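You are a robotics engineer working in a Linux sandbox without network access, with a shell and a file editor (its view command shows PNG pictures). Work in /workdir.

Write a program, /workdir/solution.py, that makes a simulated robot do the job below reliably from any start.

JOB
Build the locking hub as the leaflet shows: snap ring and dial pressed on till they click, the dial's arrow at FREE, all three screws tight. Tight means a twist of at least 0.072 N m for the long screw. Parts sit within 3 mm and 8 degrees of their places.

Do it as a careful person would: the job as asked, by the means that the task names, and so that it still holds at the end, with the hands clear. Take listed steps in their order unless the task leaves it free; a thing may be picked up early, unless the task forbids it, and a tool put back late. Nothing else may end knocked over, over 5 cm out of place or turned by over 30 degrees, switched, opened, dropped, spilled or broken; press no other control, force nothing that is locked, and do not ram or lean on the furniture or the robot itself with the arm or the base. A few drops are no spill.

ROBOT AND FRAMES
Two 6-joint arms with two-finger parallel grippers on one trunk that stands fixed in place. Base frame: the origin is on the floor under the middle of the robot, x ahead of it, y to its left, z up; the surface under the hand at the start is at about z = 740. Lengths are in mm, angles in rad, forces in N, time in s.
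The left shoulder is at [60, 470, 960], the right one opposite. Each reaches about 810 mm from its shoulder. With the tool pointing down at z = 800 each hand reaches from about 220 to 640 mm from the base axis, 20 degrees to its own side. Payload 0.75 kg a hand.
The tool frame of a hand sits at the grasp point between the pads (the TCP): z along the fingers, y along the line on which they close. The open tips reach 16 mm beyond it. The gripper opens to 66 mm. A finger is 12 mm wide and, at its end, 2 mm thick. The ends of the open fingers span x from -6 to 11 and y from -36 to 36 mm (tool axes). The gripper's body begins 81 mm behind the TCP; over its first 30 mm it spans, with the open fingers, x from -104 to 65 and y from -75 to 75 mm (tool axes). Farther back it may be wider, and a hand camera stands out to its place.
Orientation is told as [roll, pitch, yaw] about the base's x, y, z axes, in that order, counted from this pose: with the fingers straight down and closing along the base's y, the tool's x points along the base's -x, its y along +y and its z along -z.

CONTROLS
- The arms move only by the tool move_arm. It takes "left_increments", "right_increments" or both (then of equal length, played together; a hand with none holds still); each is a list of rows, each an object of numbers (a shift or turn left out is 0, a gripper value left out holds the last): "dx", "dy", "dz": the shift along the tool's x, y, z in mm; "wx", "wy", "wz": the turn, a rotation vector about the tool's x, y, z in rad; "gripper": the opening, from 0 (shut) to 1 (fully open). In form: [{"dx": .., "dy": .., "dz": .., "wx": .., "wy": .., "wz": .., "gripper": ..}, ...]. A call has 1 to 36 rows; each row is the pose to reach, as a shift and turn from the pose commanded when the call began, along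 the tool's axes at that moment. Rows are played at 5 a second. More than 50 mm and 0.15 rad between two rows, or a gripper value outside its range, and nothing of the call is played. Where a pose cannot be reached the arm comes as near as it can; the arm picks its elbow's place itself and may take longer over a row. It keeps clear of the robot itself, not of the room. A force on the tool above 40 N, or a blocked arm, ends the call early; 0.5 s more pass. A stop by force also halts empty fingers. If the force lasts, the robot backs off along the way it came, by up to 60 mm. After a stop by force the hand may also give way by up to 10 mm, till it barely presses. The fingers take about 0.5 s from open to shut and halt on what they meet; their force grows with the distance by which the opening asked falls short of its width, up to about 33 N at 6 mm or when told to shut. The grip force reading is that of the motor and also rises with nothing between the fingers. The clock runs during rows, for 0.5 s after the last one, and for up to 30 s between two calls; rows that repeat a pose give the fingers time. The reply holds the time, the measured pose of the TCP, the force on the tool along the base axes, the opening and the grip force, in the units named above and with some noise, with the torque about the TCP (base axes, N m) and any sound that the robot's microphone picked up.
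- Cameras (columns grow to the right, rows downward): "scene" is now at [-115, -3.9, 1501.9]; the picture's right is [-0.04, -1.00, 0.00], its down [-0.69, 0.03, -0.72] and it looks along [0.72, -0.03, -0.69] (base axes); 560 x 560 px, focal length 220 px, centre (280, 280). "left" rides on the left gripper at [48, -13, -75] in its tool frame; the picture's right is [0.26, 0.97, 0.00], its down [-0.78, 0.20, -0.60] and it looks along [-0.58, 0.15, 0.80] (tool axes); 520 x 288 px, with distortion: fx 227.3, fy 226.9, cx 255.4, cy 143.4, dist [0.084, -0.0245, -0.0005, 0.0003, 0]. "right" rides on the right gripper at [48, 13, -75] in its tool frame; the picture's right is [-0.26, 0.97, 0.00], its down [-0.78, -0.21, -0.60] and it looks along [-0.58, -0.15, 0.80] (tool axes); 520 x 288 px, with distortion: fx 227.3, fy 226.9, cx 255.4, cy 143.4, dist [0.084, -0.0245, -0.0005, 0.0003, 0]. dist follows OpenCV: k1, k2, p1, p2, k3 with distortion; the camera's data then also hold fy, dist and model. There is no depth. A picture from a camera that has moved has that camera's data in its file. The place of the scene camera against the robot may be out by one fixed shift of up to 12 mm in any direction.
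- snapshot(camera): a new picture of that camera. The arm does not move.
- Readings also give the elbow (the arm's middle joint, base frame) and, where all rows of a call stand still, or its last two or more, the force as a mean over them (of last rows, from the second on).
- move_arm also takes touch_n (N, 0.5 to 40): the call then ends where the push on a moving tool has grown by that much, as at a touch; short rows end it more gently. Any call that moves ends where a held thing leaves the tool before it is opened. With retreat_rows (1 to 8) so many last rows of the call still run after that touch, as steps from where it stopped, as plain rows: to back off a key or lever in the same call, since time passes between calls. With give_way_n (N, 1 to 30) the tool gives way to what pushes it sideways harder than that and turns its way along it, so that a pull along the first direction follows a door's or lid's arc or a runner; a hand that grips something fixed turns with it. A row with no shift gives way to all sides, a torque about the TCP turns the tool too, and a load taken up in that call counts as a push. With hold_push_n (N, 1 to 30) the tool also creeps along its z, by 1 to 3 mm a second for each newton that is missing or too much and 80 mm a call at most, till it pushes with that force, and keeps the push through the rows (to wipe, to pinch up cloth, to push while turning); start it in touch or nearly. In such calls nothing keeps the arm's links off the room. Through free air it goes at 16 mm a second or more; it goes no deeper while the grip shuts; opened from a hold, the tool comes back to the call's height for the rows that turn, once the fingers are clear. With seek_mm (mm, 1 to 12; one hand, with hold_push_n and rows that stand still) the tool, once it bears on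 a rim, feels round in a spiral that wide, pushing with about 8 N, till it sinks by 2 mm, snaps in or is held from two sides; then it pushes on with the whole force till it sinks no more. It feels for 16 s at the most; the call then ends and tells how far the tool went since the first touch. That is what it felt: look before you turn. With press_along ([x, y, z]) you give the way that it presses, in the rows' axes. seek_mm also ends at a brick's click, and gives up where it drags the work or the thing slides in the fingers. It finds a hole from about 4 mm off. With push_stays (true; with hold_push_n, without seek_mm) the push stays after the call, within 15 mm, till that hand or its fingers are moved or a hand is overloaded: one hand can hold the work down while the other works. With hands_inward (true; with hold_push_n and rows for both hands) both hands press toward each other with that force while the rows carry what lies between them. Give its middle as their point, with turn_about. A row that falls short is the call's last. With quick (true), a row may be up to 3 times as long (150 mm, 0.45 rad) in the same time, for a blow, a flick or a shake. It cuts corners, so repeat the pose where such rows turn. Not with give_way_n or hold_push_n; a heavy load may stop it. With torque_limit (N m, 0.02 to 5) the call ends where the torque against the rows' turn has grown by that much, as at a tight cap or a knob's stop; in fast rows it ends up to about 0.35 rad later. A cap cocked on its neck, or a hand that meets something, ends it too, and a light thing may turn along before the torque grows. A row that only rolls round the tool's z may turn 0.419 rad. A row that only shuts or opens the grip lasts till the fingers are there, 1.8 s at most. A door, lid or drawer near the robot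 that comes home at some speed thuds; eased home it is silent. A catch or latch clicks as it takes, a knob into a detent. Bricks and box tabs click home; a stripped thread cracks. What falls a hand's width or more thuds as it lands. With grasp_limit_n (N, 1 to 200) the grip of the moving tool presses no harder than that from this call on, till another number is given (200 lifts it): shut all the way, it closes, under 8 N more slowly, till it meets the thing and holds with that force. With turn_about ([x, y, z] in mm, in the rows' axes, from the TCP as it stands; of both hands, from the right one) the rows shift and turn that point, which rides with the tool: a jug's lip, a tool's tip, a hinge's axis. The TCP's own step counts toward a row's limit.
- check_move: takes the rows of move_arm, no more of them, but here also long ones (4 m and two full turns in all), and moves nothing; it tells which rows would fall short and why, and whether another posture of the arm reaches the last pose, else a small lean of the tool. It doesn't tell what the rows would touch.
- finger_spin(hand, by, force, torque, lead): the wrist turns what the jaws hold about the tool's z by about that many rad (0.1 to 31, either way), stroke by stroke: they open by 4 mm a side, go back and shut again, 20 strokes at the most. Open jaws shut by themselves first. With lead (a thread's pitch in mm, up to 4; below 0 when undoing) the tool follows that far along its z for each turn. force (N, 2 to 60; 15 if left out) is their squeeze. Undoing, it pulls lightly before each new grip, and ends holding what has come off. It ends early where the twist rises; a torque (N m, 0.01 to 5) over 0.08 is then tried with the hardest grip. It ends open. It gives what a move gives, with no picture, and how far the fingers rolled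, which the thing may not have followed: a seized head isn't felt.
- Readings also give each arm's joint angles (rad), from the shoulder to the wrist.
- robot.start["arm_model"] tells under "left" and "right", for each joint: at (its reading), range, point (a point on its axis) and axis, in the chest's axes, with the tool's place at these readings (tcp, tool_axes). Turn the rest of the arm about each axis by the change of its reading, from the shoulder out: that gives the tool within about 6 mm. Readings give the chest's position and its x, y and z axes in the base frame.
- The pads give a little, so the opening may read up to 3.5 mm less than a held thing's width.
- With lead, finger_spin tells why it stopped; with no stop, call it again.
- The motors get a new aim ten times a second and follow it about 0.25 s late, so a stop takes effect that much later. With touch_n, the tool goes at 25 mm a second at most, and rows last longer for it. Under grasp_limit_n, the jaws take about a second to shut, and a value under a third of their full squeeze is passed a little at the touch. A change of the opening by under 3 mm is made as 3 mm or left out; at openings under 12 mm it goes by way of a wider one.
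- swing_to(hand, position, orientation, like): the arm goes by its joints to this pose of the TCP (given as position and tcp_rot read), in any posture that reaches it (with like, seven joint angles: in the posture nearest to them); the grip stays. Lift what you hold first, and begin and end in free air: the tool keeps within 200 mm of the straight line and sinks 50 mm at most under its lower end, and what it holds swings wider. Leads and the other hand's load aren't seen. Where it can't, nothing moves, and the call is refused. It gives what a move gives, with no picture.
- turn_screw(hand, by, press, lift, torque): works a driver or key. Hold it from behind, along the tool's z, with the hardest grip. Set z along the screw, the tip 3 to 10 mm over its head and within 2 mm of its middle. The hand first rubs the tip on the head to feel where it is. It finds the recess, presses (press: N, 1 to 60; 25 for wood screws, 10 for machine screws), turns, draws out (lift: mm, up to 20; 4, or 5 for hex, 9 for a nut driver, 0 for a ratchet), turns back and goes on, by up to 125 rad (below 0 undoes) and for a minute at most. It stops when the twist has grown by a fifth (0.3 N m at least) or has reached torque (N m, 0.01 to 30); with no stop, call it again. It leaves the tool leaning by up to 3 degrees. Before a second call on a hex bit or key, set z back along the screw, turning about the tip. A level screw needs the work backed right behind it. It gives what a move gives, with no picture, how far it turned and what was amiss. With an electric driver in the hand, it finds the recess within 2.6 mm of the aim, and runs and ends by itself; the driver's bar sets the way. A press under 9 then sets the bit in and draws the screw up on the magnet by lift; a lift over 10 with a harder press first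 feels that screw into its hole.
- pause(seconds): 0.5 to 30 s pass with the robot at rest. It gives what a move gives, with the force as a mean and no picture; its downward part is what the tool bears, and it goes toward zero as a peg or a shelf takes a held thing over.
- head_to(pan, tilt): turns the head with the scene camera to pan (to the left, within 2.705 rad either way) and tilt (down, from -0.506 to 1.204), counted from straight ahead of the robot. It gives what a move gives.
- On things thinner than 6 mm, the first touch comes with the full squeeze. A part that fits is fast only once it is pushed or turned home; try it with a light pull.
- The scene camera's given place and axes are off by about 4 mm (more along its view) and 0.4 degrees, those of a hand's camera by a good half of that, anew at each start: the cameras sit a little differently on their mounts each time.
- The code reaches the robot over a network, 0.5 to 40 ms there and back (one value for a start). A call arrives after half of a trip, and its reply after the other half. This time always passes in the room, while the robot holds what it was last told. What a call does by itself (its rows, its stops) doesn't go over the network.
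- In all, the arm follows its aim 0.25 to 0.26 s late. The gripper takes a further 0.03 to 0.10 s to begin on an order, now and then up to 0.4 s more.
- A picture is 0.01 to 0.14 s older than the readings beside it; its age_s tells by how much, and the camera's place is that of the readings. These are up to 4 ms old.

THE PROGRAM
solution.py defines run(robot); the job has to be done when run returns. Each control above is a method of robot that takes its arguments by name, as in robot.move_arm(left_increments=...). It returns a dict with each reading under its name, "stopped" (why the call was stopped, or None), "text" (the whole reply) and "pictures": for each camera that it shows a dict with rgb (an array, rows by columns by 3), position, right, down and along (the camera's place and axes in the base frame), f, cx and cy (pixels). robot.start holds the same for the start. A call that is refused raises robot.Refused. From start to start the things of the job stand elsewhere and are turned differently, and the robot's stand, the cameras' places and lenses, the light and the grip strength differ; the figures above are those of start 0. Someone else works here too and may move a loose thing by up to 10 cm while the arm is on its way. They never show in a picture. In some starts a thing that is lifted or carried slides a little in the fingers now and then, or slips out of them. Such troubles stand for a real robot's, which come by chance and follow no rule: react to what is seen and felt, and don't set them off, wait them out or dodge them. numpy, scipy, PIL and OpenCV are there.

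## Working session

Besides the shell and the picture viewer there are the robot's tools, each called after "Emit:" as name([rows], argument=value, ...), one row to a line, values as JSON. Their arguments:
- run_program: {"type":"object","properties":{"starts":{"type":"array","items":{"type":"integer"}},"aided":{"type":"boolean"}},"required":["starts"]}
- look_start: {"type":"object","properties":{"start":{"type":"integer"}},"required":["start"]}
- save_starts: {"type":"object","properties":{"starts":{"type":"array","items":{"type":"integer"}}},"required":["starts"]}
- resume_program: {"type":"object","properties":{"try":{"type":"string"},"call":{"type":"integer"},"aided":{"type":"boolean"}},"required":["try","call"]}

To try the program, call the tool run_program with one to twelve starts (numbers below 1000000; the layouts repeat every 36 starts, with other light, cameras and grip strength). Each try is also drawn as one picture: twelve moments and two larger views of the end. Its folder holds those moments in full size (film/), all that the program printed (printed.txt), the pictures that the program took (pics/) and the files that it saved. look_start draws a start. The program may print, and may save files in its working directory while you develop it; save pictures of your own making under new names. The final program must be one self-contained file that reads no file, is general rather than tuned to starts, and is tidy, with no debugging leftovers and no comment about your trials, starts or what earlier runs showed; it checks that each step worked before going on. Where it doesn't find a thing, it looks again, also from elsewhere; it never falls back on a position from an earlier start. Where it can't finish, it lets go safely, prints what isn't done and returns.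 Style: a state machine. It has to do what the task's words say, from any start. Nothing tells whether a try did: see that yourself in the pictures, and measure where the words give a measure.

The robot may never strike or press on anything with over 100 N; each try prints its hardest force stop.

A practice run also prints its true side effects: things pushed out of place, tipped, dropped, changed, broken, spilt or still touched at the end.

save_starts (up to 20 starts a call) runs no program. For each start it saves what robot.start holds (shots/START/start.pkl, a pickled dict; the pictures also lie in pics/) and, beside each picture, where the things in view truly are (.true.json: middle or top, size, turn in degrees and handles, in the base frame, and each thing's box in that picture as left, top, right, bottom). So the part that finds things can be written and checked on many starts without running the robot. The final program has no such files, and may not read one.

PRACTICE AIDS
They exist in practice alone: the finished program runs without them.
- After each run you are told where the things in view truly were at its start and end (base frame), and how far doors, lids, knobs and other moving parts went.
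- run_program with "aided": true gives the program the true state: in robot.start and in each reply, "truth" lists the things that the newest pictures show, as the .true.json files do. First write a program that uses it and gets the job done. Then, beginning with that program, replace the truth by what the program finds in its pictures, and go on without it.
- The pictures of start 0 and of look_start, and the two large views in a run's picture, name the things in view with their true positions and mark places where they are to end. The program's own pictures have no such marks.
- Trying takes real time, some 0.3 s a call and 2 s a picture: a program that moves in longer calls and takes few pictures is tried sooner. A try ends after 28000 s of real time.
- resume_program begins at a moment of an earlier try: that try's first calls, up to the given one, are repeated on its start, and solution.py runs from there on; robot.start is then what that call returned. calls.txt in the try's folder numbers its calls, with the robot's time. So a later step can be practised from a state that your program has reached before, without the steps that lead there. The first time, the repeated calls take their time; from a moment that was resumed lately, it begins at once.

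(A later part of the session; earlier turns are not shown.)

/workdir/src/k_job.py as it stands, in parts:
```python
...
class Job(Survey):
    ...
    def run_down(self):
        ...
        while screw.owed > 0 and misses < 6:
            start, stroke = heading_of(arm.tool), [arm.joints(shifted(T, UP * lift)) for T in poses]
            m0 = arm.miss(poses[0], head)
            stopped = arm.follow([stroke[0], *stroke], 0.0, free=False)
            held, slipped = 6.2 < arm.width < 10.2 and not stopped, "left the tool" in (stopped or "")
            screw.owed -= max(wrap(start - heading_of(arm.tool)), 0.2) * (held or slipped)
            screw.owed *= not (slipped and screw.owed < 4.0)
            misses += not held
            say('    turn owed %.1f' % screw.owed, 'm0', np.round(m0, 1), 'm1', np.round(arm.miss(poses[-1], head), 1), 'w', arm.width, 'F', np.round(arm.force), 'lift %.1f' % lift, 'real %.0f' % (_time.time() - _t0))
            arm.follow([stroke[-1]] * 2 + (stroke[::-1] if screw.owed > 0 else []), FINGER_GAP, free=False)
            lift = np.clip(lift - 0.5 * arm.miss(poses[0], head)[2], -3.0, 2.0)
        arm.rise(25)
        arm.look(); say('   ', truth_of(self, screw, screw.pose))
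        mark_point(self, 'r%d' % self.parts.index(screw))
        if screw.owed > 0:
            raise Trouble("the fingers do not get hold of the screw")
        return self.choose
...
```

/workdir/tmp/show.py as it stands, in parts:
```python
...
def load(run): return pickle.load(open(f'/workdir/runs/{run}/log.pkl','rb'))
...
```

```bash
cd /workdir; awk '/^== c13/{f=1} f' runs/061_start149/dbg.txt | grep -v "calibrated\|  hub \|approach\| expected\|fixtures\|fall short\|step pull\|push " | sed 's/    turn owed//; s/the commanded pose is now.*//' | cut -c1-150 | awk 'NR%1==0' | head -150
```

```text
== c13 call 1026 t 1295 real 2709
  stroke right lean 0.72 span 107
 42.2 m0 [-0.1  1.5  2.5] m1 [-0.1 -0.3  1.8] w 7.8 F [-11. -16.   4.] lift 0.0 real 2753
 40.4 m0 [-0.7  3.7  2.7] m1 [ 1.3 -0.9  1.9] w 7.8 F [ -8. -10.   4.] lift -1.3 real 2833
 38.6 m0 [-1.   3.2  2.6] m1 [ 1.3 -0.7  1.6] w 7.8 F [-10. -14.   6.] lift -2.7 real 2911
 36.8 m0 [-0.8  5.1  2.7] m1 [ 2.7 -0.9  1.9] w 7.5 F [ -6. -11.   4.] lift -3.0 real 2994
 35.0 m0 [-1.1  3.8  2.5] m1 [ 2.1 -0.5  1.6] w 7.7 F [-11. -14.   7.] lift -3.0 real 3063
 33.2 m0 [-0.9  4.7  2.7] m1 [ 2.8 -1.   1.8] w 7.5 F [ -8. -12.   5.] lift -3.0 real 3116
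 31.4 m0 [-0.8  3.5  2.7] m1 [ 1.3 -0.5  1.7] w 7.8 F [-11. -14.   7.] lift -3.0 real 3169
 29.6 m0 [-0.9  5.   2.6] m1 [ 2.6 -0.9  1.8] w 7.1 F [ -7. -11.   5.] lift -3.0 real 3210
 27.8 m0 [-0.9  3.8  2.6] m1 [ 1.8 -0.9  1.8] w 7.5 F [-10. -13.   6.] lift -3.0 real 3258
 26.0 m0 [-0.9  4.6  2.7] m1 [ 1.8 -0.8  1.9] w 7.5 F [ -9. -12.   6.] lift -3.0 real 3307
 24.2 m0 [-1.1  3.9  2.6] m1 [ 1.6 -0.7  1.9] w 7.5 F [ -8. -12.   5.] lift -3.0 real 3367
 22.4 m0 [-1.   4.7  2.5] m1 [ 2.1 -0.6  1.7] w 7.5 F [ -8. -11.   4.] lift -3.0 real 3420
 20.6 m0 [-0.6  5.4  2.7] m1 [ 3.1 -0.8  2.1] w 7.0 F [ -8. -11.   5.] lift -3.0 real 3463
 18.8 m0 [-1.3  3.9  2.5] m1 [ 2.1 -0.9  1.8] w 7.5 F [ -8. -13.   6.] lift -3.0 real 3510
 17.0 m0 [-0.6  3.9  2.7] m1 [ 1.8 -0.5  1.7] w 7.5 F [-10. -12.   5.] lift -3.0 real 3555
 15.2 m0 [-0.7  3.7  2.7] m1 [ 1.6 -0.9  2. ] w 7.5 F [ -7. -12.   4.] lift -3.0 real 3609
 13.4 m0 [-0.7  4.3  2.7] m1 [ 2.9 -0.7  1.6] w 7.0 F [ -8. -12.   6.] lift -3.0 real 3656
 11.7 m0 [-1.1  3.   2.7] m1 [ 0.5 -0.6  1.8] w 7.5 F [ -9. -14.   6.] lift -3.0 real 3711
 9.9 m0 [-1.   3.9  2.8] m1 [ 1.6 -0.5  1.8] w 7.5 F [-11. -14.   7.] lift -3.0 real 3770
 9.9 m0 [-0.6  4.3  2.9] m1 [-3.   6.   1.9] w 0.0 F [-5. -8.  5.] lift -3.0 real 3816
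 9.9 m0 [-5.5  8.4  2.8] m1 [-1.8  5.8  3.1] w 0.0 F [-5. -7.  5.] lift -3.0 real 3859
 9.9 m0 [-5.7  8.7  2.5] m1 [-2.5  6.2  2. ] w 0.0 F [-6. -8.  5.] lift -3.0 real 3909
 9.9 m0 [-5.4  8.4  2.7] m1 [-4.2  5.9  1.8] w 0.0 F [-6. -8.  3.] lift -3.0 real 3964
 9.9 m0 [-4.8  7.6  2.6] m1 [1.1 5.  3.9] w 0.0 F [-3. -6.  3.] lift -3.0 real 4010
 9.9 m0 [-6.2  9.3  2.6] m1 [1.1 5.2 3.4] w 0.0 F [ 0. -2.  3.] lift -3.0 real 4055
    TRUE 533 -15 z764..828 yaw -13 tilt 0
== r10 call 1086 t 1525 real 4094
TROUBLE Trouble the fingers do not get hold of the screw in run_down setbacks 0 t 1525
  stroke right lean 0.66 span 100
 8.2 m0 [-0.1  0.5  2.3] m1 [ 0.2 -0.2  1.7] w 7.5 F [-11. -14.   6.] lift 0.0 real 4138
 8.2 m0 [-0.   4.8  2.5] m1 [-0.7  6.5  1.9] w 0.0 F [-6. -8.  4.] lift -1.3 real 4181
 8.2 m0 [-1.   7.   2.8] m1 [1.5 5.  2. ] w 0.0 F [-5. -8.  4.] lift -2.7 real 4233
 8.2 m0 [-0.   6.   2.5] m1 [1.5 4.8 2.2] w 0.0 F [-5. -8.  3.] lift -3.0 real 4269
 8.2 m0 [-0.9  7.6  2.6] m1 [5.7 1.2 1.5] w 0.0 F [-0. -3.  4.] lift -3.0 real 4305
 8.2 m0 [10.3  0.6  4.8] m1 [ 9.3 -7.5 -2.9] w 0.0 F [ -7. -13.   2.] lift -3.0 real 4353
 8.2 m0 [0.7 6.  3. ] m1 [5.7 0.8 1.7] w 0.0 F [-4. -9.  3.] lift -3.0 real 4392
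    TRUE 533 -15 z764..828 yaw 242 tilt 0
== r10 call 1115 t 1603 real 4430
TROUBLE Trouble the fingers do not get hold of the screw in run_down setbacks 1 t 1603
  stroke right lean 0.66 span 100
  [1128] STOPPED: stopped in row 9 (right hand): the held thing left the tool; 
 7.4 m0 [-0.8  2.9  2.6] m1 [ 3.3 -2.6  1.6] w 0.0 F [ 1.  2. -0.] lift 0.0 real 4477
  [1130] STOPPED: stopped in row 6 (right hand): the held thing left the tool; 
 7.0 m0 [-0.9  3.6  2.6] m1 [-4.2  7.   3.8] w 0.0 F [-6. -5.  0.] lift -1.3 real 4514
 7.0 m0 [-0.3  4.5  2.6] m1 [1.5 4.7 2.8] w 0.0 F [-3. -5.  4.] lift -2.6 real 4573
 7.0 m0 [-1.6  7.2  2.4] m1 [-0.4  6.3  1.9] w 0.0 F [-6. -9.  5.] lift -3.0 real 4614
 7.0 m0 [-1.7  7.9  2.5] m1 [2.2 4.1 2.3] w 0.0 F [-4. -6.  3.] lift -3.0 real 4656
 7.0 m0 [-0.5  4.7  2.3] m1 [2.1 4.1 2.2] w 0.0 F [-4. -7.  3.] lift -3.0 real 4694
    TRUE 533 -15 z764..828 yaw 230 tilt 0
== r10 call 1141 t 1670 real 4719
TROUBLE Trouble the fingers do not get hold of the screw in run_down setbacks 2 t 1670
  stroke right lean 0.72 span 107
  [1251] STOPPED: stopped in row 16 (right hand): the held thing left the tool; 
 5.4 m0 [-0.3 -0.4  0.7] m1 [0.6 1.3 2. ] w 0.0 F [-0.  0.  1.] lift 0.0 real 4881
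  [1253] STOPPED: stopped in row 11 (right hand): the held thing left the tool; 
 4.3 m0 [-1.4  4.   0.1] m1 [-0.7  0.3  1.5] w 0.0 F [-1. -3.  0.] lift -0.1 real 4923
  [1255] STOPPED: stopped in row 17 (right hand): the held thing left the tool; 
 0.0 m0 [-0.8  3.7 -0.1] m1 [ 5.4 -3.3  0.6] w 0.0 F [6. 9. 1.] lift -0.0 real 4964
    TRUE 533 -15 z764..828 yaw 222 tilt 0
== r10 call 1258 t 1798 real 4972
STUDY 10 right pic 257 score 0.74 cross 42 cost 0.00 TRUE 533 -15 z764..828 yaw 222 tilt 0
  stroke left lean 0.6 span 148
 41.9 m0 [-0.4 -0.3 -0.4] m1 [ 2.4  3.2 -0.3] w 7.8 F [-8.  6.  1.] lift 0.0 real 5038
 39.9 m0 [-1.8  0.3 -0.1] m1 [ 2.6  4.2 -0. ] w 7.8 F [-8.  9.  2.] lift 0.1 real 5069
 37.9 m0 [-1.8 -0.4 -0.3] m1 [ 2.8  4.6 -0.4] w 7.8 F [-9.  7.  2.] lift 0.2 real 5101
 35.8 m0 [-1.4  0.7  1. ] m1 [2.7 4.3 0.6] w 7.7 F [-7.  6.  3.] lift -0.2 real 5125
 33.8 m0 [-0.7  0.5  0.4] m1 [ 2.7  4.2 -0. ] w 7.8 F [-8.  7.  2.] lift -0.5 real 5155
 31.8 m0 [-1.7 -0.1 -0.5] m1 [ 2.7  4.5 -0.4] w 7.7 F [-6.  8.  2.] lift -0.2 real 5208
 29.8 m0 [-1.6  0.5 -0.5] m1 [ 2.6  4.6 -0.2] w 7.8 F [-9.  9.  1.] lift 0.1 real 5235
 27.7 m0 [-1.1 -0.7 -0.5] m1 [ 2.6  4.  -0.5] w 7.7 F [-10.  10.   2.] lift 0.3 real 5281
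 25.7 m0 [-2.  -0.4 -0.3] m1 [ 2.7  4.8 -0.3] w 7.7 F [-8.  8.  2.] lift 0.5 real 5320
 23.7 m0 [-0.3 -0.   0. ] m1 [2.5 3.3 0.6] w 7.8 F [-7.  7.  2.] lift 0.5 real 5343
 21.6 m0 [-1.5  0.4  0.1] m1 [2.7 4.8 0.4] w 7.5 F [-8.  9.  2.] lift 0.5 real 5369
 19.6 m0 [-1.1 -1.1 -0.4] m1 [ 2.6  4.1 -0.4] w 7.5 F [-8.  8.  2.] lift 0.7 real 5393
 17.6 m0 [-2.  -0.8 -0.4] m1 [ 2.8  4.7 -0.5] w 7.8 F [-11.  10.   3.] lift 0.9 real 5438
 15.6 m0 [-1.7  0.5 -0. ] m1 [ 2.8  4.7 -0.4] w 7.5 F [-9.  9.  2.] lift 0.9 real 5476
 13.5 m0 [-1.7 -0.2 -0.3] m1 [ 2.7  4.4 -0.4] w 7.5 F [-9.  8.  1.] lift 1.1 real 5504
  [1305] STOPPED: stopped in row 15 (left hand): the held thing left the tool; 
 12.0 m0 [-1.5 -1.3 -0.1] m1 [-3.3 -3.5  0.4] w 0.0 F [ 4. -3.  1.] lift 1.2 real 5539
  [1307] STOPPED: stopped in row 2 (left hand): the held thing left the tool; 
 11.8 m0 [-2.3  0.6 -0.5] m1 [-5.8 -2.4  0.1] w 0.0 F [-2.  2.  0.] lift 1.4 real 5562
 9.8 m0 [-2.7  0.3 -0.5] m1 [2.8 5.1 0.2] w 7.0 F [-7.  7.  2.] lift 1.7 real 5617
  [1311] STOPPED: stopped in row 15 (left hand): the held thing left the tool; 
 8.3 m0 [-2.1 -0.  -0.5] m1 [-3.6 -1.   0.4] w 0.0 F [-2.  1. -0.] lift 2.0 real 5661
 8.3 m0 [-2.5 -1.7 -0.5] m1 [-4.5 -3.   0.1] w 0.0 F [-10.   6.   2.] lift 2.0 real 5695
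 6.3 m0 [-2.4 -0.9 -0.5] m1 [ 2.7  4.3 -0.5] w 7.5 F [-10.  10.   3.] lift 2.0 real 5745
  [1317] STOPPED: stopped in row 15 (left hand): the held thing left the tool; 
 4.8 m0 [-2.2 -1.5 -0.6] m1 [-3.4 -1.5  0.4] w 0.0 F [ 2. -1.  1.] lift 2.0 real 5790
 4.8 m0 [-2.6 -1.9 -0.5] m1 [-4.9  0.4 -0.3] w 0.0 F [-12.  11.   5.] lift 2.0 real 5833
  [1320] STOPPED: stopped in row 1 (left hand): the force on the tool passed its limit at 48 N (the readings are from after the stop); 
    TRUE 471 14 z765..829 yaw 4 tilt 0
== r11 call 1322 t 2040 real 5837
TROUBLE Trouble the fingers do not get hold of the screw in run_down setbacks 3 t 2040
  stroke left lean 0.48 span 144
 2.8 m0 [ 0.4  1.  -0.5] m1 [ 2.7  2.7 -0.5] w 7.5 F [-6.  4. -1.] lift 0.0 real 5867
 0.8 m0 [-0.7 -0.6 -0.9] m1 [ 3.2  3.3 -0.7] w 7.5 F [-9.  9.  2.] lift 0.5 real 5918
 -1.3 m0 [-1.5 -0.6 -0.2] m1 [ 2.7  3.5 -0.6] w 7.5 F [-9.  8.  0.] lift 0.6 real 5941
    TRUE 471 14 z764..828 yaw 14 tilt 0
== r11 call 1342 t 2083 real 5947
STUDY 11 right pic 263 score 0.92 cross 15 cost -0.06 TRUE 471 14 z764..828 yaw 14 tilt 0
  stroke right lean 0.2 span 162
 42.0 m0 [0.1 1.3 0.9] m1 [1.4 0.9 1.1] w 7.8 F [-7. -7.  0.] lift 0.0 real 6026
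 39.9 m0 [ 2.4 -0.3  0.8] m1 [-0.5  1.   0.9] w 7.8 F [-8. -8.  1.] lift -0.4 real 6105
 37.9 m0 [ 1.9 -0.5  0.9] m1 [-0.2  1.1  0.8] w 7.8 F [-8. -9.  2.] lift -0.8 real 6185
 35.8 m0 [ 2.3 -1.   1. ] m1 [-0.9  1.1  1. ] w 7.8 F [-11. -13.   4.] lift -1.3 real 6270
 33.8 m0 [ 1.9 -0.8  0.7] m1 [-1.   1.1  0.9] w 7.8 F [ -8. -10.   2.] lift -1.7 real 6355
 31.8 m0 [1.3 0.1 1. ] m1 [0.4 1.1 1.1] w 7.8 F [-8. -9.  3.] lift -2.2 real 6436
 29.8 m0 [0.8 0.5 0.9] m1 [0.7 0.9 1. ] w 7.8 F [-7. -7.  4.] lift -2.6 real 6508
 27.7 m0 [-0.6  2.4  1. ] m1 [2.3 0.8 1.1] w 7.7 F [-5. -6.  1.] lift -3.0 real 6577
 25.7 m0 [-0.3  1.9  0.9] m1 [2.4 0.5 1. ] w 7.8 F [-7. -9.  3.] lift -3.0 real 6651
 23.6 m0 [ 0.6 -0.1  0.7] m1 [0.5 1.  0.9] w 7.8 F [-10. -11.   3.] lift -3.0 real 6720
 21.6 m0 [-1.5  3.8  0.8] m1 [3.8 0.3 1.3] w 7.8 F [ -8. -10.   4.] lift -3.0 real 6777
 19.6 m0 [0.2 1.8 0.7] m1 [1.8 0.6 1. ] w 7.8 F [-6. -8.  2.] lift -3.0 real 6847
 17.5 m0 [-0.3  1.2  0.8] m1 [1.3 0.7 1.3] w 7.8 F [ -7. -10.   4.] lift -3.0 real 6907
 15.5 m0 [-0.8  1.9  1.1] m1 [2.  0.7 1.3] w 7.7 F [-8. -9.  2.] lift -3.0 real 6959
 13.4 m0 [-0.3  2.1  0.7] m1 [2.1 0.5 0.9] w 7.8 F [-8. -9.  2.] lift -3.0 real 7037
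 11.4 m0 [ 2.2 -0.2  0.8] m1 [0.  0.9 1. ] w 7.7 F [-10. -11.   4.] lift -3.0 real 7117
 9.4 m0 [2.  0.3 0.9] m1 [0.1 1.1 0.9] w 7.5 F [ -9. -10.   4.] lift -3.0 real 7172
 7.3 m0 [0.8 0.  0.6] m1 [0.2 1.  1.1] w 7.8 F [ -9. -11.   4.] lift -3.0 real 7225
 5.3 m0 [0.3 1.1 0.7] m1 [1.4 0.5 1.5] w 7.7 F [-6. -8.  2.] lift -3.0 real 7285
 3.3 m0 [0.9 0.8 0.8] m1 [1.  0.7 1.4] w 7.7 F [-3. -5.  4.] lift -3.0 real 7350
 1.2 m0 [0.6 0.3 0.7] m1 [1.1 0.5 1.5] w 7.3 F [-9. -9.  4.] lift -3.0 real 7412
 -0.8 m0 [-0.1  1.9  0.9] m1 [1.3 0.9 1.2] w 7.3 F [ -7. -10.   2.] lift -3.0 real 7483
    TRUE 471 -44 z764..828 yaw -46 tilt 0
== r12 call 1403 t 2320 real 7498
STUDY 12 right pic 267 score 0.88 cross -45 cost -0.10 TRUE 471 -44 z764..828 yaw -46 tilt 0
STUDY driver pic 268 score 0.76 change -1 cross 86 cost -0.09
PLAN stubby screwdriver right worth 4.27 at [ 622. -217.  748.] tilt 0.01 lean 0.60 heading 16 turn 0 None False t 2335
  first pic 269 score 0.70 [-0.9 -2.5 -4.1  0.5  0.1 -0.7] TRUE 616 -228 z745..843 yaw -21 tilt 84
  second pic 270 score [0.66 0.81] [ 0.9  1.6  0.9 -0.1  0.2  0.1] [ 622.62 -217.13  744.85]
  miss [-0.13  0.33 -0.1 ]
  width 32.1 force 32.8
  hand pics [271] part [0.59] hub [] w 32.0 slid [ 1.6 -3.   0.9 -0.8 -0.8  0.2]
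  odds [(10, np.float64(1.01)), (11, np.float64(0.99)), (12, np.float64(1.01))] pivot 0.02
== d12_1 call 1425 t 2356 real 7543
TIGHTEN 12 arc 175 from -157 start 155 cross -45 TRUE 471 -44 z764..828 yaw -46 tilt 0
  hand pics [275, 273, 276] part [0.37 0.39 0.84] hub [0.06 0.74 0.87 0.   0.52 0.45 0.   0.   0.   0.69 0.88 0.85 0.8  0.72 0.85] w 32.0 slid [-0.3  
    off [-2.8  6.5 73.8  0.7 -0.4 -1.2] cams [ 1.3 -0.2  1.1 -0.1  0.1  0.1] [ 0.3 -0.7  0.6  0.  -0.1 -0. ] [-0.   0.1 -0.4  0.   0.   0. ] TRUE 474 
    stroke [ 0.25  0.19 -0.3 ]
  hand pics [277, 278] part [0.34 0.86] hub [0.27 0.87 0.   0.47 0.   0.   0.68 0.9  0.84 0.86] w 31.6 slid [-0.5  0.4  0.   0.2  0.3 -0.6]
    off [ 0.4  0.1 59.9 -0.   0.4 -0.5] cams [-0.4  0.5  0.3  0.1 -0.2  0. ] [0.2 0.  0.  0.  0.  0. ] TRUE 474 -46 z825..924 yaw 67 tilt 83
  [1452] STOPPED: stopped in row 18 (right hand): the torque grew by the amount asked; 
    swept from 155 to 99 of 29 tip [ 0.3  2.2 58.1] h 58.9 tq [-0.25, 0.13, -0.09] F [0. 2. 3.] w 30.9
  [1454] STOPPED: stopped in row 3 (right hand): the torque grew by the amount asked; 
    swept from 99 to 93 of 29 tip [ 0.6  2.2 57.6] h 58.9 tq [-0.32, 0.2, -0.11] F [3. 6. 4.] w 30.9
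  hand pics [279] part [0.64] hub [] w 30.8 slid [-1.3 -3.3 -2.2 -0.6  1.6  3.4]
   tight True TRUE 471 -44 z764..828 yaw -76 tilt 0
== c13t call 1457 t 2422 real 7771
```

```bash
cd /workdir; cat runs/061_start146/dbg.txt | grep -v "calibrated\|  hub \|approach\|stroke\|fall short\|step pull\|push \|poke \|    off\| expected" | cut -c1-210 | head -110
```

```text
mount left 0.99
mount right 0.99
base pic 2 score 0.90 [447.89  97.82 764.85   0.57  -0.05   2.8 ]
fixtures 0.93 0.79 [342.86 318.12 741.04   0.92] [525.4  236.79 741.79   0.97] [770.    38.   740.     1.15]
 sought hub body 0.84 0 (array([318., 145., 740.]), 1) TRUE 314 142 z740..774 yaw 260 tilt 0
 sought hub cover 0.88 0 (array([565.,  74., 740.]), 0) TRUE 560 71 z740..760 yaw 223 tilt 0
 sought clutch ring 0.74 0 (array([ 385., -188.,  742.]), 0) TRUE 381 -191 z740..754 yaw -15 tilt 0
 sought nylon cam 0.70 0 (array([ 374., -291.,  743.]), 0) TRUE 369 -295 z740..766 yaw 26 tilt 0
 sought hub dial 0.79 0 (array([ 492., -207.,  742.]), 0) TRUE 487 -211 z740..765 yaw -77 tilt 0
 sought return spring 0.87 0 (array([313.,  27., 743.]), 0) TRUE 310 24 z740..766 yaw 75 tilt 0
 sought bronze thrust washer 1.01 0 (array([306., 329., 766.]), 0) TRUE 304 326 z764..768 yaw 0 tilt 0
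 sought drive gear 0.79 0 (array([333., 465., 743.]), 0) TRUE 332 462 z740..760 yaw 123 tilt 0
 sought stubby screwdriver 0.66 0 (array([517., -89., 746.]), 0) TRUE 515 -96 z745..843 yaw 24 tilt 84
 sought snap ring 0.97 0 (array([301., 258., 766.]), 0) TRUE 299 256 z764..770 yaw 0 tilt 0
 sought long screw 1.00 2 (array([526., 278., 752.]), 0) 
 sought long screw 0.97 1 (array([526., 197., 753.]), 0) 
 sought long screw 0.93 0 (array([526., 237., 752.]), 0) 
 sought dowel pin 1.14 0 (array([605., 344., 742.]), 0) TRUE 602 339 z740..766 yaw 218 tilt 0
 sought dowel pin 0.53 5 None 
== c0 call 159 t 187 real 622
PLAN dowel pin left worth 2.30 at [605. 344. 740.] tilt 0.00 lean 0.00 heading -7 turn 0 None False t 187
  first pic 49 score 0.79 [ 0.9 -1.4 -2.1 -0.  -0.2 -0. ] TRUE 602 339 z740..766 yaw 218 tilt 0
  second pic 50 score [0.69 0.61] [-1.2  1.9  4.   0.1 -0.2  1.5] [604.51 344.41 741.82]
  miss [-0.13 -0.39 -1.28]
  width 6.4 force 32.7
  hand pics [51] part [0.83] hub [] w 6.4 slid [-0.4 -0.3 -1.3  0.   1.2 -0. ]
== h0 call 174 t 209 real 652
  hand pics [53, 54] part [0.48 0.87] hub [0.88 0.72] w 6.4 slid [ 0.7 -0.2  0.2 -0.4 -1.9  0. ]
  hand pics [55, 56] part [0.67 0.3 ] hub [0.86 0.74] w 6.4 slid [-0.2 -0.1  0.1 -0.1  0.2  0. ]
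== i0 call 194 t 230 real 693
  inspect pics [57, 58] part [0.76 0.88] hub [0.9  0.74] off [ 1.2  1.   5.5  4.1  4.6 -0. ] TRUE 473 111 z762..789 yaw 214 tilt 8
== n0 call 201 t 235 real 700
  JUDGE not seated [ 1.2  1.   5.5  4.1  4.6 -0. ]
  inspect pics [59, 60] part [0.74 0.87] hub [0.89 0.75] off [ 0.  -0.2  0.3  1.3  3.3 -0. ] TRUE 472 111 z759..785 yaw 214 tilt 4
== n0 call 220 t 255 real 724
  JUDGE not seated [ 0.  -0.2  0.3  1.3  3.3 -0. ]
  [231] STOPPED: stopped in row 2 (left hand): the force on the tool passed its limit at 43 N (the readings are from after the stop); the commanded pose is now the mea
  inspect pics [61, 62] part [0.81 0.89] hub [0.89 0.74] off [ 0.4 -0.6  0.5 -0.1  2.1 -0. ] TRUE 472 111 z759..785 yaw 214 tilt 3
== n0 call 237 t 270 real 744
== c1 call 237 t 270 real 744
TROUBLE Trouble no hand can take the dowel pin in shove setbacks 0 t 270
TROUBLE Trouble no hand can take the dowel pin in shove setbacks 1 t 281
PLAN dowel pin left worth 1.38 at [602. 343. 744.] tilt 1.57 lean 1.87 heading 13 turn 280 [284.83 -28.07] False t 290
  first pic 63 score 0.04 [ -0.  -10.2  16.    0.2  -0.   -0. ] TRUE 472 111 z759..785 yaw 214 tilt 3
TROUBLE Trouble the dowel pin is not where it was in close_in setbacks 2 t 300
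fixtures 0.96 0.81 [342.87 318.97 741.73   0.95] [524.54 237.23 742.5    1.03] [770.    35.   740.     1.15]
 sought dowel pin 0.81 0 (array([397.,  94., 748.]), 0) 
SHOVE dowel pin left worth 2.83 [397.17  94.37 748.  ] [405.51 141.64 748.  ] lean 0.42
PLAN dowel pin left worth 2.62 at [406. 142. 748.] tilt 0.00 lean 0.28 heading 170 turn 130 None False t 414
  first pic 96 score 0.44 [-11.9   6.2   0.1  -0.    0.1  -0. ] TRUE 393 106 z747..757 yaw 91 tilt 90
PLAN dowel pin left worth 2.26 at [394. 148. 748.] tilt 0.00 lean 0.35 heading 10 turn 280 None False t 419
  first pic 97 score 0.36 [ -0.7 -16.7   0.1   0.   -0.1   0. ] TRUE 393 106 z747..757 yaw 91 tilt 90
TROUBLE Trouble the dowel pin is not where it was in close_in setbacks 5 t 429
fixtures 0.95 0.76 [343.16 319.8  740.75   0.85] [524.58 238.08 743.02   0.93] [770.    38.   740.     1.15]
 sought dowel pin 0.45 3 None 
PLAN dowel pin left worth 2.33 at [374. 388. 752.] tilt 0.00 lean 0.10 heading -79 turn 40 None False t 510
  first pic 130 score 0.49 [-2.  -5.8  0.1  0.  -0.  -0. ] 
  second pic 131 score [0.72 0.48] [  3.    5.6 -11.2  -0.1  -0.    0.1] [375.52 388.08 740.89]
  miss [0.88 0.12 4.25]
  [481] STOPPED: stopped in row 1 (left hand): the force on the tool passed its limit at 47 N (the readings are from after the stop); the commanded pose is now the mea
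  width 0.1 force 0.4
TROUBLE Trouble the fingers missed the dowel pin in pick setbacks 6 t 537
fixtures 0.97 0.79 [342.97 320.74 741.2    0.95] [523.93 237.23 743.94   0.91] [770.    47.   740.     3.44]
 sought dowel pin 0.47 2 None 
TROUBLE Trouble no hand can take the dowel pin in shove setbacks 7 t 618
PLAN dowel pin left worth 2.34 at [306. 388. 752.] tilt 0.00 lean 0.10 heading -160 turn 90 None False t 638
  first pic 164 score 0.46 [6.8 1.9 0.5 0.  0.  0. ] 
  second pic 165 score [0.47 0.35] [-1.   0.1 -2.5 -0.  -0.  -0. ] [311.87 390.   750.03]
TROUBLE Trouble the two views of the dowel pin do not agree in close_in setbacks 8 t 650
TROUBLE Trouble no hand can take the dowel pin in shove setbacks 9 t 656
PLAN dowel pin left worth 2.57 at [313. 390. 752.] tilt 0.00 lean 0.10 heading 90 turn 230 None False t 663
  first pic 166 score 0.68 [-7.6  0.5  1.3 -0.   0.   0. ] 
  second pic 167 score [0.41 0.59] [ 2.4 -3.9 -9.3  0.1  0.  -0.1] [307.71 386.41 743.93]
  miss [ 0.42 -0.04  1.75]
  width 0.0 force 24.6
TROUBLE Trouble the fingers missed the dowel pin in pick setbacks 10 t 686
fixtures 0.95 0.78 [344.72 318.12 740.75   1.05] [524.69 237.91 742.52   0.98] [770.    44.   740.     3.44]
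 sought dowel pin 0.51 3 None 
PLAN dowel pin left worth 2.38 at [398.  99. 748.] tilt 0.00 lean 0.66 heading -10 turn 250 None False t 770
  first pic 200 score 0.26 [-0.9  2.2 -0.3 -0.  -0.   0. ] TRUE 393 106 z747..757 yaw 91 tilt 90
TROUBLE Trouble the dowel pin is not where it was in close_in setbacks 11 t 794
PLAN dowel pin left worth 1.63 at [472. 112. 774.] tilt 1.57 lean 2.12 heading 64 turn 270 [278.29 -34.35] False t 800
  first pic 201 score 0.38 [  0.4  -1.6 -17.2  -3.    0.   -0. ] TRUE 472 111 z759..785 yaw 214 tilt 3
TROUBLE Trouble the dowel pin is not where it was in close_in setbacks 12 t 807
SHOVE dowel pin right worth 2.76 [419.91  46.87 748.  ] [383.14  77.72 748.  ] lean 0.94
PLAN dowel pin left worth 2.97 at [383.  78. 748.] tilt 0.00 lean 0.28 heading -161 turn 90 None False t 838
  first pic 202 score 0.02 [ 6.3 -0.7 -0.   0.   0.  -0. ] 
TROUBLE Trouble the dowel pin is not where it was in close_in setbacks 14 t 848
END t 860 real 1441 fitted 1 tight 0 troubles 12
```

View /workdir/runs/061_start146/film.png

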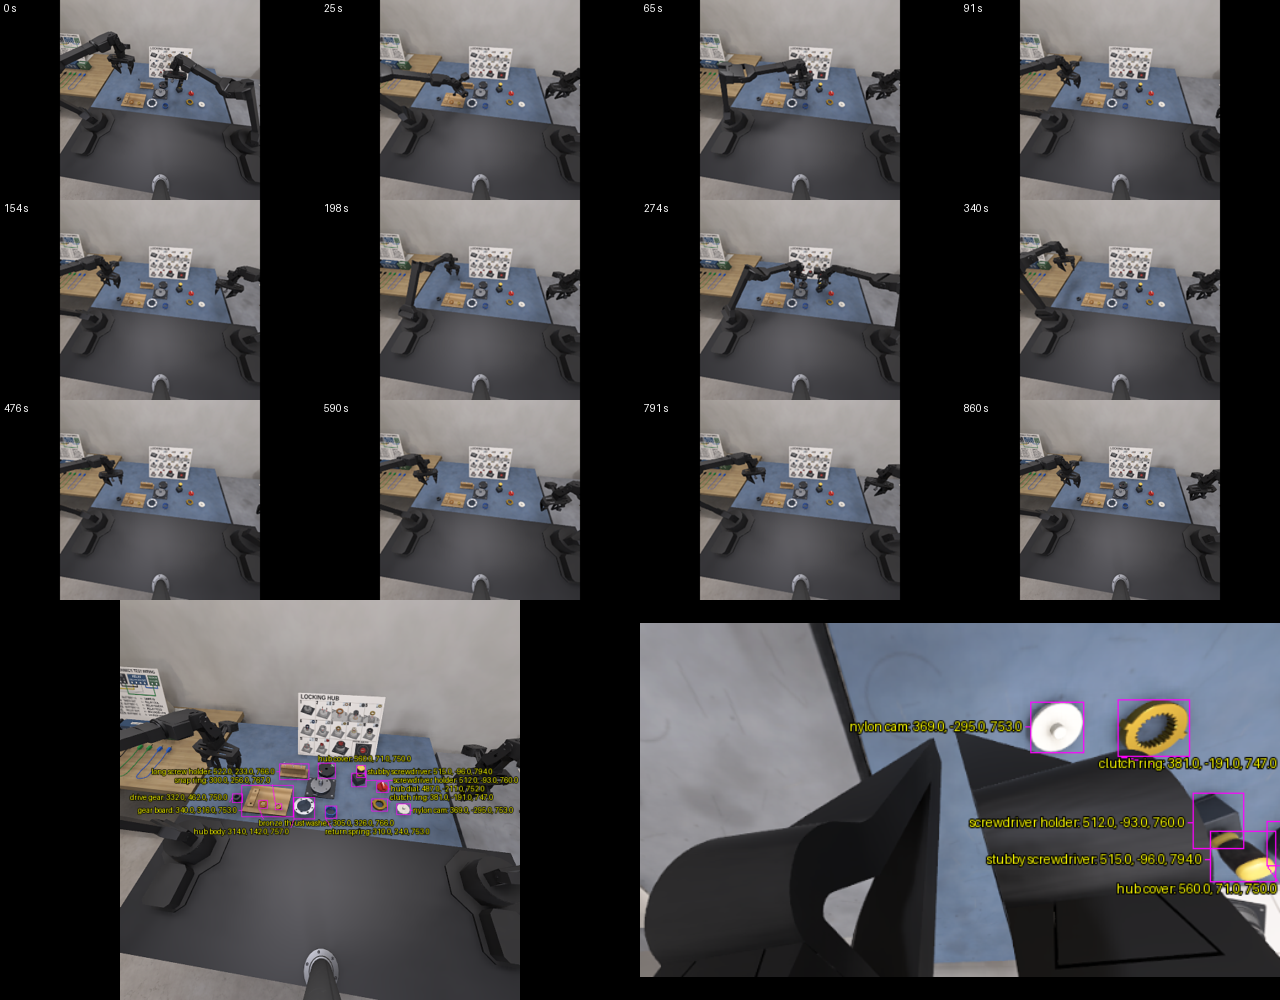

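```bash
cd /workdir; cat tmp/off.py; cat tmp/t9.py | head -40; for d in runs/0{53,55,58,60,61}_start*; do s=${d##*start}; if [ $((s%36)) = 2 ]; then echo $d; grep -n "dowel pin" $d/dbg.txt | grep "sought\|PLAN\|TROUBLE\|SHOVE" | cut -c1-170 | head -12; fi; done
```

```text
# offline access to a checkpoint: w=load_ck(run,tag)
import os,sys
exec(open('/workdir/tmp/env.py').read())
os.makedirs('/tmp/off',exist_ok=True); os.chdir('/tmp/off')
exec(open('/workdir/tmp/dev.py').read())
def say(*a): print(*a)
def note(*a): pass
def note_pose(*a): pass
class _Fake: start={}; Refused=Exception
def load_ck(run,tag): return restore(_Fake(),rundir(run)+'/ck_%s.pkl'%tag)
def newpic(e):
    p=Picture(e['pic'],e['place'].copy()); p.blocked=np.unpackbits(e['blocked'])[:p.blocked.size].reshape(p.blocked.shape); p.index=-1; return p
# offline planner test from the truth of the shots: t9.py layouts
exec(open('/workdir/tmp/off.py').read())
import json
def say(*a): pass
AT=pickle.load(open('/workdir/tmp/alltruth.pkl','rb'))
def plan_all(w):
    out=[]
    for part in w.parts:
        if part.shape is DIAL:
            m=w.driver_grip(w.slack_screws()); out.append('drv %.1f lean %.1f'%(m.worth,np.arccos(-m.grip[2,2]) if m.arm else -1))
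        w.part=part; s=part.name.split()[-1][:3] if part.shape not in (SNAP_RING,CLUTCH) else part.name[:3]; part.leads=[]; n=len(s)
        for k in range(6):
            if w.plan()==w.shove:
                t0=time.time(); m=w.shoving(part)
                if not m.arm: s+=' FAIL(%d,%d)'%tuple(part.pose[:2,3]); break
                s+=' shove %s%.1f(%d,%d)[%.0fs]'%(m.arm.side[0],m.worth,*m.place[:2,3],time.time()-t0); part.pose=m.place; continue
            m=w.move; s+=' %s%.1f'%(m.arm.side[0],m.worth)
            if m.place is None: break
            s+=('~' if m.dragged else '>')+'(%d,%d)'%tuple(m.place[:2,3]); part.pose=m.place
        if len(s)>n+5 or m.worth<1.3: out.append(s)
        part.pose=w.goal(part,part.seat,w.move.turn); w.fitted.append(part)
    return ' | '.join(out)
if __name__=='__main__':
  for r in sys.argv[1].split(','):
    w=load_ck(r,'c0' if r.startswith('053') else 'found'); t0=time.time()
    for p in (*w.parts,w.driver): p.dropped=False; p.doubted=[]
    w.driver.__dict__.update({k:v for k,v in make_driver().__dict__.items() if k!='pose'})
    if r in('053_start36','053_start5','053_start38'): w.follow_lead(w.parts[1])
    print(r,w.base.pose[:2,3].round(),plan_all(w),'%.0fs'%(time.time()-t0),flush=True)
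runs/053_start38
34: sought dowel pin 1.09 0 (array([603., 343., 741.]), 0) TRUE 602 339 z740..766 yaw 218 tilt 0
35: sought dowel pin 0.66 3 (array([396.,  94., 747.]), 0) TRUE 602 339 z740..766 yaw 218 tilt 0
49:PLAN dowel pin left worth 2.30 at [603. 343. 740.] tilt 0.00 lean 0.00 heading 144 turn 20 None False t 192
51:TROUBLE Trouble the dowel pin is not where it was in close_in setbacks 0 t 207
67: sought dowel pin 1.09 0 (array([603., 343., 742.]), 0) TRUE 602 339 z740..766 yaw 218 tilt 0
68:PLAN dowel pin left worth 2.33 at [603. 343. 740.] tilt 0.00 lean 0.00 heading -91 turn 80 None False t 297
104:TROUBLE Trouble no hand can take the dowel pin in plan setbacks 0 t 380
105:TROUBLE Trouble no hand can take the dowel pin in plan setbacks 1 t 390
106:TROUBLE Trouble no hand can take the dowel pin in plan setbacks 2 t 400
122: sought dowel pin 0.84 1 (array([390., 132., 744.]), 90) 
123:TROUBLE Trouble no hand can take the dowel pin in plan setbacks 3 t 495
124:TROUBLE Trouble no hand can take the dowel pin in plan setbacks 4 t 528
runs/055_start74
34: sought dowel pin 1.14 0 (array([603., 342., 741.]), 0) TRUE 602 339 z740..766 yaw 218 tilt 0
35: sought dowel pin 0.78 0 (array([395.,  95., 748.]), 0) TRUE 602 339 z740..766 yaw 218 tilt 0
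49:PLAN dowel pin left worth 2.30 at [603. 342. 740.] tilt 0.00 lean 0.00 heading -6 turn 0 None False t 194
88:SHOVE dowel pin right worth 2.38 [395.44  94.54 748.01] [391.97  74.85 748.01] lean 0.94
89:PLAN dowel pin left worth 2.33 at [392.  75. 748.] tilt 0.00 lean 0.20 heading 10 turn 350 None False t 304
91:TROUBLE Trouble the dowel pin is not where it was in close_in setbacks 1 t 314
106: sought dowel pin 0.70 3 (array([610.,  64., 746.]), 90) 
107:TROUBLE Trouble no hand can take the dowel pin in shove setbacks 2 t 400
123:PLAN dowel pin left worth 2.14 at [393.  90. 748.] tilt 0.00 lean 0.35 heading -179 turn 190 None False t 511
126:TROUBLE Trouble the two views of the dowel pin do not agree in close_in setbacks 3 t 534
127:TROUBLE Trouble no hand can take the dowel pin in shove setbacks 4 t 541
128:PLAN dowel pin left worth 2.59 at [372. 390. 752.] tilt 0.00 lean 0.20 heading -89 turn 340 None False t 551
runs/060_start110
34: sought dowel pin 1.14 0 (array([603., 342., 742.]), 0) TRUE 602 339 z740..766 yaw 218 tilt 0
35: sought dowel pin 0.67 3 (array([395.,  94., 747.]), 0) TRUE 602 339 z740..766 yaw 218 tilt 0
49:PLAN dowel pin left worth 2.30 at [603. 342. 740.] tilt 0.00 lean 0.00 heading 22 turn 0 None False t 193
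96:TROUBLE Trouble no hand can take the dowel pin in shove setbacks 0 t 275
97:TROUBLE Trouble no hand can take the dowel pin in shove setbacks 1 t 285
98:PLAN dowel pin left worth 1.33 at [602. 340. 744.] tilt 1.57 lean 1.87 heading 43 turn 280 [279.65 -77.13] False t 293
100:TROUBLE Trouble the dowel pin is not where it was in close_in setbacks 2 t 304
116: sought dowel pin 0.60 4 (array([473.,  23., 750.]), 90) 
117:TROUBLE Trouble no hand can take the dowel pin in shove setbacks 3 t 390
118:PLAN dowel pin left worth 2.54 at [395.  99. 748.] tilt 0.00 lean 0.35 heading 170 turn 170 None False t 416
runs/061_start146
34: sought dowel pin 1.14 0 (array([605., 344., 742.]), 0) TRUE 602 339 z740..766 yaw 218 tilt 0
35: sought dowel pin 0.53 5 None 
49:PLAN dowel pin left worth 2.30 at [605. 344. 740.] tilt 0.00 lean 0.00 heading -7 turn 0 None False t 187
98:TROUBLE Trouble no hand can take the dowel pin in shove setbacks 0 t 270
99:TROUBLE Trouble no hand can take the dowel pin in shove setbacks 1 t 281
100:PLAN dowel pin left worth 1.38 at [602. 343. 744.] tilt 1.57 lean 1.87 heading 13 turn 280 [284.83 -28.07] False t 290
102:TROUBLE Trouble the dowel pin is not where it was in close_in setbacks 2 t 300
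118: sought dowel pin 0.81 0 (array([397.,  94., 748.]), 0) 
119:SHOVE dowel pin left worth 2.83 [397.17  94.37 748.  ] [405.51 141.64 748.  ] lean 0.42
120:PLAN dowel pin left worth 2.62 at [406. 142. 748.] tilt 0.00 lean 0.28 heading 170 turn 130 None False t 414
122:PLAN dowel pin left worth 2.26 at [394. 148. 748.] tilt 0.00 lean 0.35 heading 10 turn 280 None False t 419
124:TROUBLE Trouble the dowel pin is not where it was in close_in setbacks 5 t 429
```

```bash
cd /workdir; python3 - <<'E'
import json,glob,numpy as np
for s in range(20):
    fs=glob.glob('shots/%d/*.true.json'%s)+glob.glob('shots/%d/pics/*.true.json'%s)
    T={}
    for f in fs:
        d=json.load(open(f))
        for t in (d if isinstance(d,list) else d.get('things',d)):
            T[(t['name'],tuple(np.round(t['centre'])))]=t
    print(s,[(k[0][:5],[int(c) for c in k[1]],t['tilt']) for k,t in T.items() if 'pin' in k[0] or t['tilt']>3 and 'driver' not in k[0]])
E
```

```text
0 [('dowel', [429, 261, 765], 0)]
1 [('dowel', [433, 255, 744], 90), ('dowel', [436, 504, 753], 0), ('drive', [278, 482, 756], 24)]
2 [('dowel', [393, 91, 761], 0), ('dowel', [602, 339, 753], 0)]
3 [('dowel', [574, 271, 753], 0)]
4 [('dowel', [286, 100, 753], 0), ('dowel', [522, 220, 753], 0)]
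5 [('dowel', [387, 155, 765], 0), ('dowel', [299, 250, 744], 90)]
6 [('dowel', [571, 341, 753], 0), ('dowel', [428, 141, 753], 0), ('retur', [470, 33, 758], 12)]
7 [('dowel', [319, 434, 753], 0), ('dowel', [613, 174, 753], 0)]
8 [('drive', [517, 61, 755], 16)]
9 [('dowel', [529, 403, 753], 0), ('dowel', [682, 215, 753], 0)]
10 [('dowel', [452, 330, 765], 0), ('drive', [472, 261, 758], 32), ('retur', [415, 413, 761], 20)]
11 [('dowel', [392, 68, 753], 0), ('drive', [422, 158, 754], 15)]
12 [('dowel', [606, 134, 753], 0), ('dowel', [474, 257, 753], 0), ('drive', [433, 78, 758], 33)]
13 [('dowel', [530, 38, 753], 0), ('dowel', [281, 178, 753], 0), ('drive', [482, 151, 757], 28)]
14 [('dowel', [672, 249, 753], 0), ('dowel', [402, 471, 753], 0), ('drive', [440, 152, 757], 26), ('retur', [465, 279, 763], 29)]
15 [('dowel', [378, 120, 753], 0)]
16 [('dowel', [538, 408, 753], 0), ('dowel', [546, 378, 753], 0)]
17 [('dowel', [275, 312, 753], 0)]
18 [('dowel', [345, 29, 753], 0), ('retur', [475, 74, 757], 11)]
19 [('dowel', [534, 39, 753], 0), ('dowel', [311, 83, 753], 0)]
```

```bash
cd /workdir; cat tmp/t8.py; cat tmp/env.py | head -40; cat src/d_camera.py | sed -n 1,60p
```

```text
# offline survey on the pictures of a full run: t8.py run_start,run_start
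exec(open('/workdir/tmp/sv.py').read())
def say(*a): pass
for r in sys.argv[1].split(','):
    old=load_ck(r,'c0'); P=[]
    for k,e in enumerate(stream(rundir(r)+'/pics.pkl')):
        P.append(e)
        if k>60: break
    idx=[k for k,e in enumerate(P) if e['tool'][2,3]>935 and k>8][:34]
    pics=[]
    for k in idx:
        e=P[k]; arm=old.arms[e['side']=='right']; arm.set_trim(np.eye(4)); p=newpic(e); p.pose=arm.true_pose(e['q'])@arm.mount; p.index=k; p.side=e['side']; pics.append(p)
    w=Job.__new__(Job); w.arms=old.arms; w.base=old.base; w.sightings=old.sightings
    w.parts, w.driver, w.fitted = list_parts(), make_driver(), []
    w.floors, w.holders, w.tall = [], {}, [HEAD_ROOM]; w.setbacks, w.chance = 0, np.random.default_rng(0); w.stores={}
    bare,wood,edgy=table_maps(pics,w.base.pose[:3,3]); ok=w.find_fixtures(pics,bare,wood)
    truth=AT[int(r.split('start')[1])%36][1]
    OFF=np.r_[w.found[0][:2,3]-tpose([t for t in truth if t['name']=='gear board'][0])[:2,3],0]
    t1=time.time(); print(r,len(pics),ok); w.find_parts(pics,edgy)
    for p in (*w.parts,w.driver):
        ts=[t for t in truth if t['name']==p.name]
        def err(T):
            c=p.hull(T).mean(0)-OFF; t=min(ts,key=lambda t:norm(c-t['centre'])); return c-t['centre'],t
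        s=''
        if p.pose is not None:
            e,t=err(p.pose); s='err %s tilt %d/%d'%(np.round(e),np.degrees(tilt_of(p.pose)),t['tilt'])
            s+=' leads %s'%[round(norm(err(T)[0])) for T in p.leads]
        bad=p.pose is None or norm(e)>11
        if bad or p.shape is PIN or p.score<0.6: print('  ','BAD' if bad else '',p.name,'%.2f'%p.score,s)
    print('  t %.1f'%(time.time()-t1),flush=True)
import sys,glob,time; sys.path.insert(0,'/workdir/tmp')
from show import *
for f in sorted(glob.glob('/workdir/src/*.py')): exec(compile(open(f).read(),f,'exec'))
np.set_printoptions(precision=2,suppress=True,linewidth=190)
DEG=np.array([1,1,1,57.3,57.3,57.3])
_c={}
Picture.rgb=property(lambda p:np.clip(np.exp((p.tones+(300 if p.tones.mean()<100 else 0))/60)-25,0,255))
def stream(path):
    if path in _c: return _c[path]
    out=[]
    with open(path,'rb') as f:
        while True:
            try: out.append(pickle.load(f))
            except EOFError: _c[path]=out; return out
def last_run(k=-1): return sorted(glob.glob('/workdir/runs/*'))[k]
def rundir(n):
    if n=='-': return last_run()
    return sorted(glob.glob('/workdir/runs/%03d_*'%int(n)))[0] if str(n).isdigit() else '/workdir/runs/'+n
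def mk(e,block=True,other=None):
    p=Picture(e['pic'],e['place'])
    for x in [e]*block+[other]*(other is not None):
        for H in FINGER_HULLS:
            for V in on_fingers(H,x['width']): p.cover(apply(x['tool'],V))
    return p
def overlay(p,things,crop=150,k=440,centre=None,label=None,dots=True,place=None,hiding=(),flip=True):
    """things: [(shape, pose)]"""
    z=k/crop; keep=p.pose
    if place is not None: p.pose=place
    im=cv2.resize((255*(p.rgb/255)**.7).astype('u1'),None,fx=z,fy=z,interpolation=cv2.INTER_CUBIC)
    ts=[Thing(*t) for t in things]
    if dots and ts:
        f=Fit(ts,[p],{},(),hiding=[Thing(*t) for t in hiding])
        for t in ts:
            E=f.visible(t,p,list(f.poses.keys()-{p}))
            if not len(E): continue
            T=f.between(p,t); m=Match(p,T,E,2); uv=p.pixels(apply(T,E[:,:3]))
            for (u,v),o in zip((uv+.5)*z-.5,p.clear(uv)):
                if o: cv2.circle(im,(int(round(u)),int(round(v))),1,(0,255,255),-1)
            uv=p.pixels(apply(T,m.points))
            for (u,v),d in zip((uv+.5)*z-.5,np.linalg.norm(uv-m.targets,axis=1)):


# ---------------------------------------------------------------- pictures

LIGHT = np.array([1.0, 1.0, 1.0]) / 3
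DARK = -LIGHT
RED = np.array([1.0, -0.5, -0.5])
GREEN = np.array([-0.5, 1.0, -0.5])
YELLOW = np.array([0.5, 0.5, -1.0])
BLUE = np.array([-1.0, 0.0, 1.0])
ANY = np.zeros(3)

FINGER = np.array([[8.3, 0.75, 18.2], [-1.5, 0.3, 17.0], [-23.6, 6.3, -45.0], [17.1, 19.1, -25.0]])
FINGER_HULLS = [
    np.vstack([FINGER, [[-34, 9, -75], [20.5, 26, -42], [18, 7, -36], [20, 34, -70]]]),
    np.array([[18, 7, -36], [25, 8, -46], [28, 9, -56], [27, 10, -66], [18, 26, -36], [25, 26, -46],
              [28, 27, -56], [27, 28, -66], [0, 10, -75], [0, 30, -75]], float)]
HAND_HULLS = [np.array([[x, y, z] for x in (-30, 30) for y in (-75, 75) for z in (-81, -110)], float),
              np.array([[x, y, z] for x, z in ((57, -68), (70, -85), (30, -100), (30, -60)) for y in (-27, 27)], float),
              np.array([[x, y, z] for x in (-104, -40) for y in (-30, 30) for z in (-81, -110)], float)]


def nominal_mount(sign):
    """A hand camera's place in the tool frame, as drawn."""
    along = unit(np.array([-0.577, -0.1535 * sign, 0.802]))
    right = np.array([-0.2565 * sign, 0.9665, 0.0])
    right = unit(right - along * (right @ along))
    return pose([47.7, 12.6 * sign, -74.8], np.column_stack([right, np.cross(along, right), along]))


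def on_fingers(points, width):
    """Points of one finger, put on both fingers at this opening."""
    return [(points + [0, width / 2, 0]) * [1, side, 1] for side in (1, -1)]


class Picture:
    """One picture with its lens, the camera's place, and the pixels that something near hides."""

    def __init__(self, data, place, side=None):
        self.pose, self.side = place, side
        self.tones = 60 * np.log(data["rgb"].astype(np.float32) + 25)
        self.slopes = [ndimage.gaussian_filter(self.tones, (1.3, 1.3, 0), order) for order in ((0, 1, 0), (1, 0, 0))]
        self.focal = np.array([data["f"], data.get("fy", data["f"])])
        self.centre = np.array([data["cx"], data["cy"]])
        self.dist = np.asarray(data.get("dist", np.zeros(5)), float)
        self.blocked = np.zeros(self.tones.shape[:2], np.uint8)

    def pixels(self, P):
        """Where points in the camera's frame are seen."""
        z = np.maximum(P[..., 2], 1.0)
        x, y = np.clip(P[..., 0] / z, -1.6, 1.6), np.clip(P[..., 1] / z, -1.6, 1.6)
        k1, k2, p1, p2, k3 = self.dist
        r = x * x + y * y
        g = 1 + np.minimum(r, 2.0) * (k1 + np.minimum(r, 2.0) * (k2 + r * k3))
        u = x * g + 2 * p1 * x * y + p2 * (r + 2 * x * x)
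        v = y * g + p1 * (r + 2 * y * y) + 2 * p2 * x * y
        return np.stack([u, v], -1) * self.focal + self.centre

    def project(self, P):
        return self.pixels(apply(inv(self.pose), P))
```

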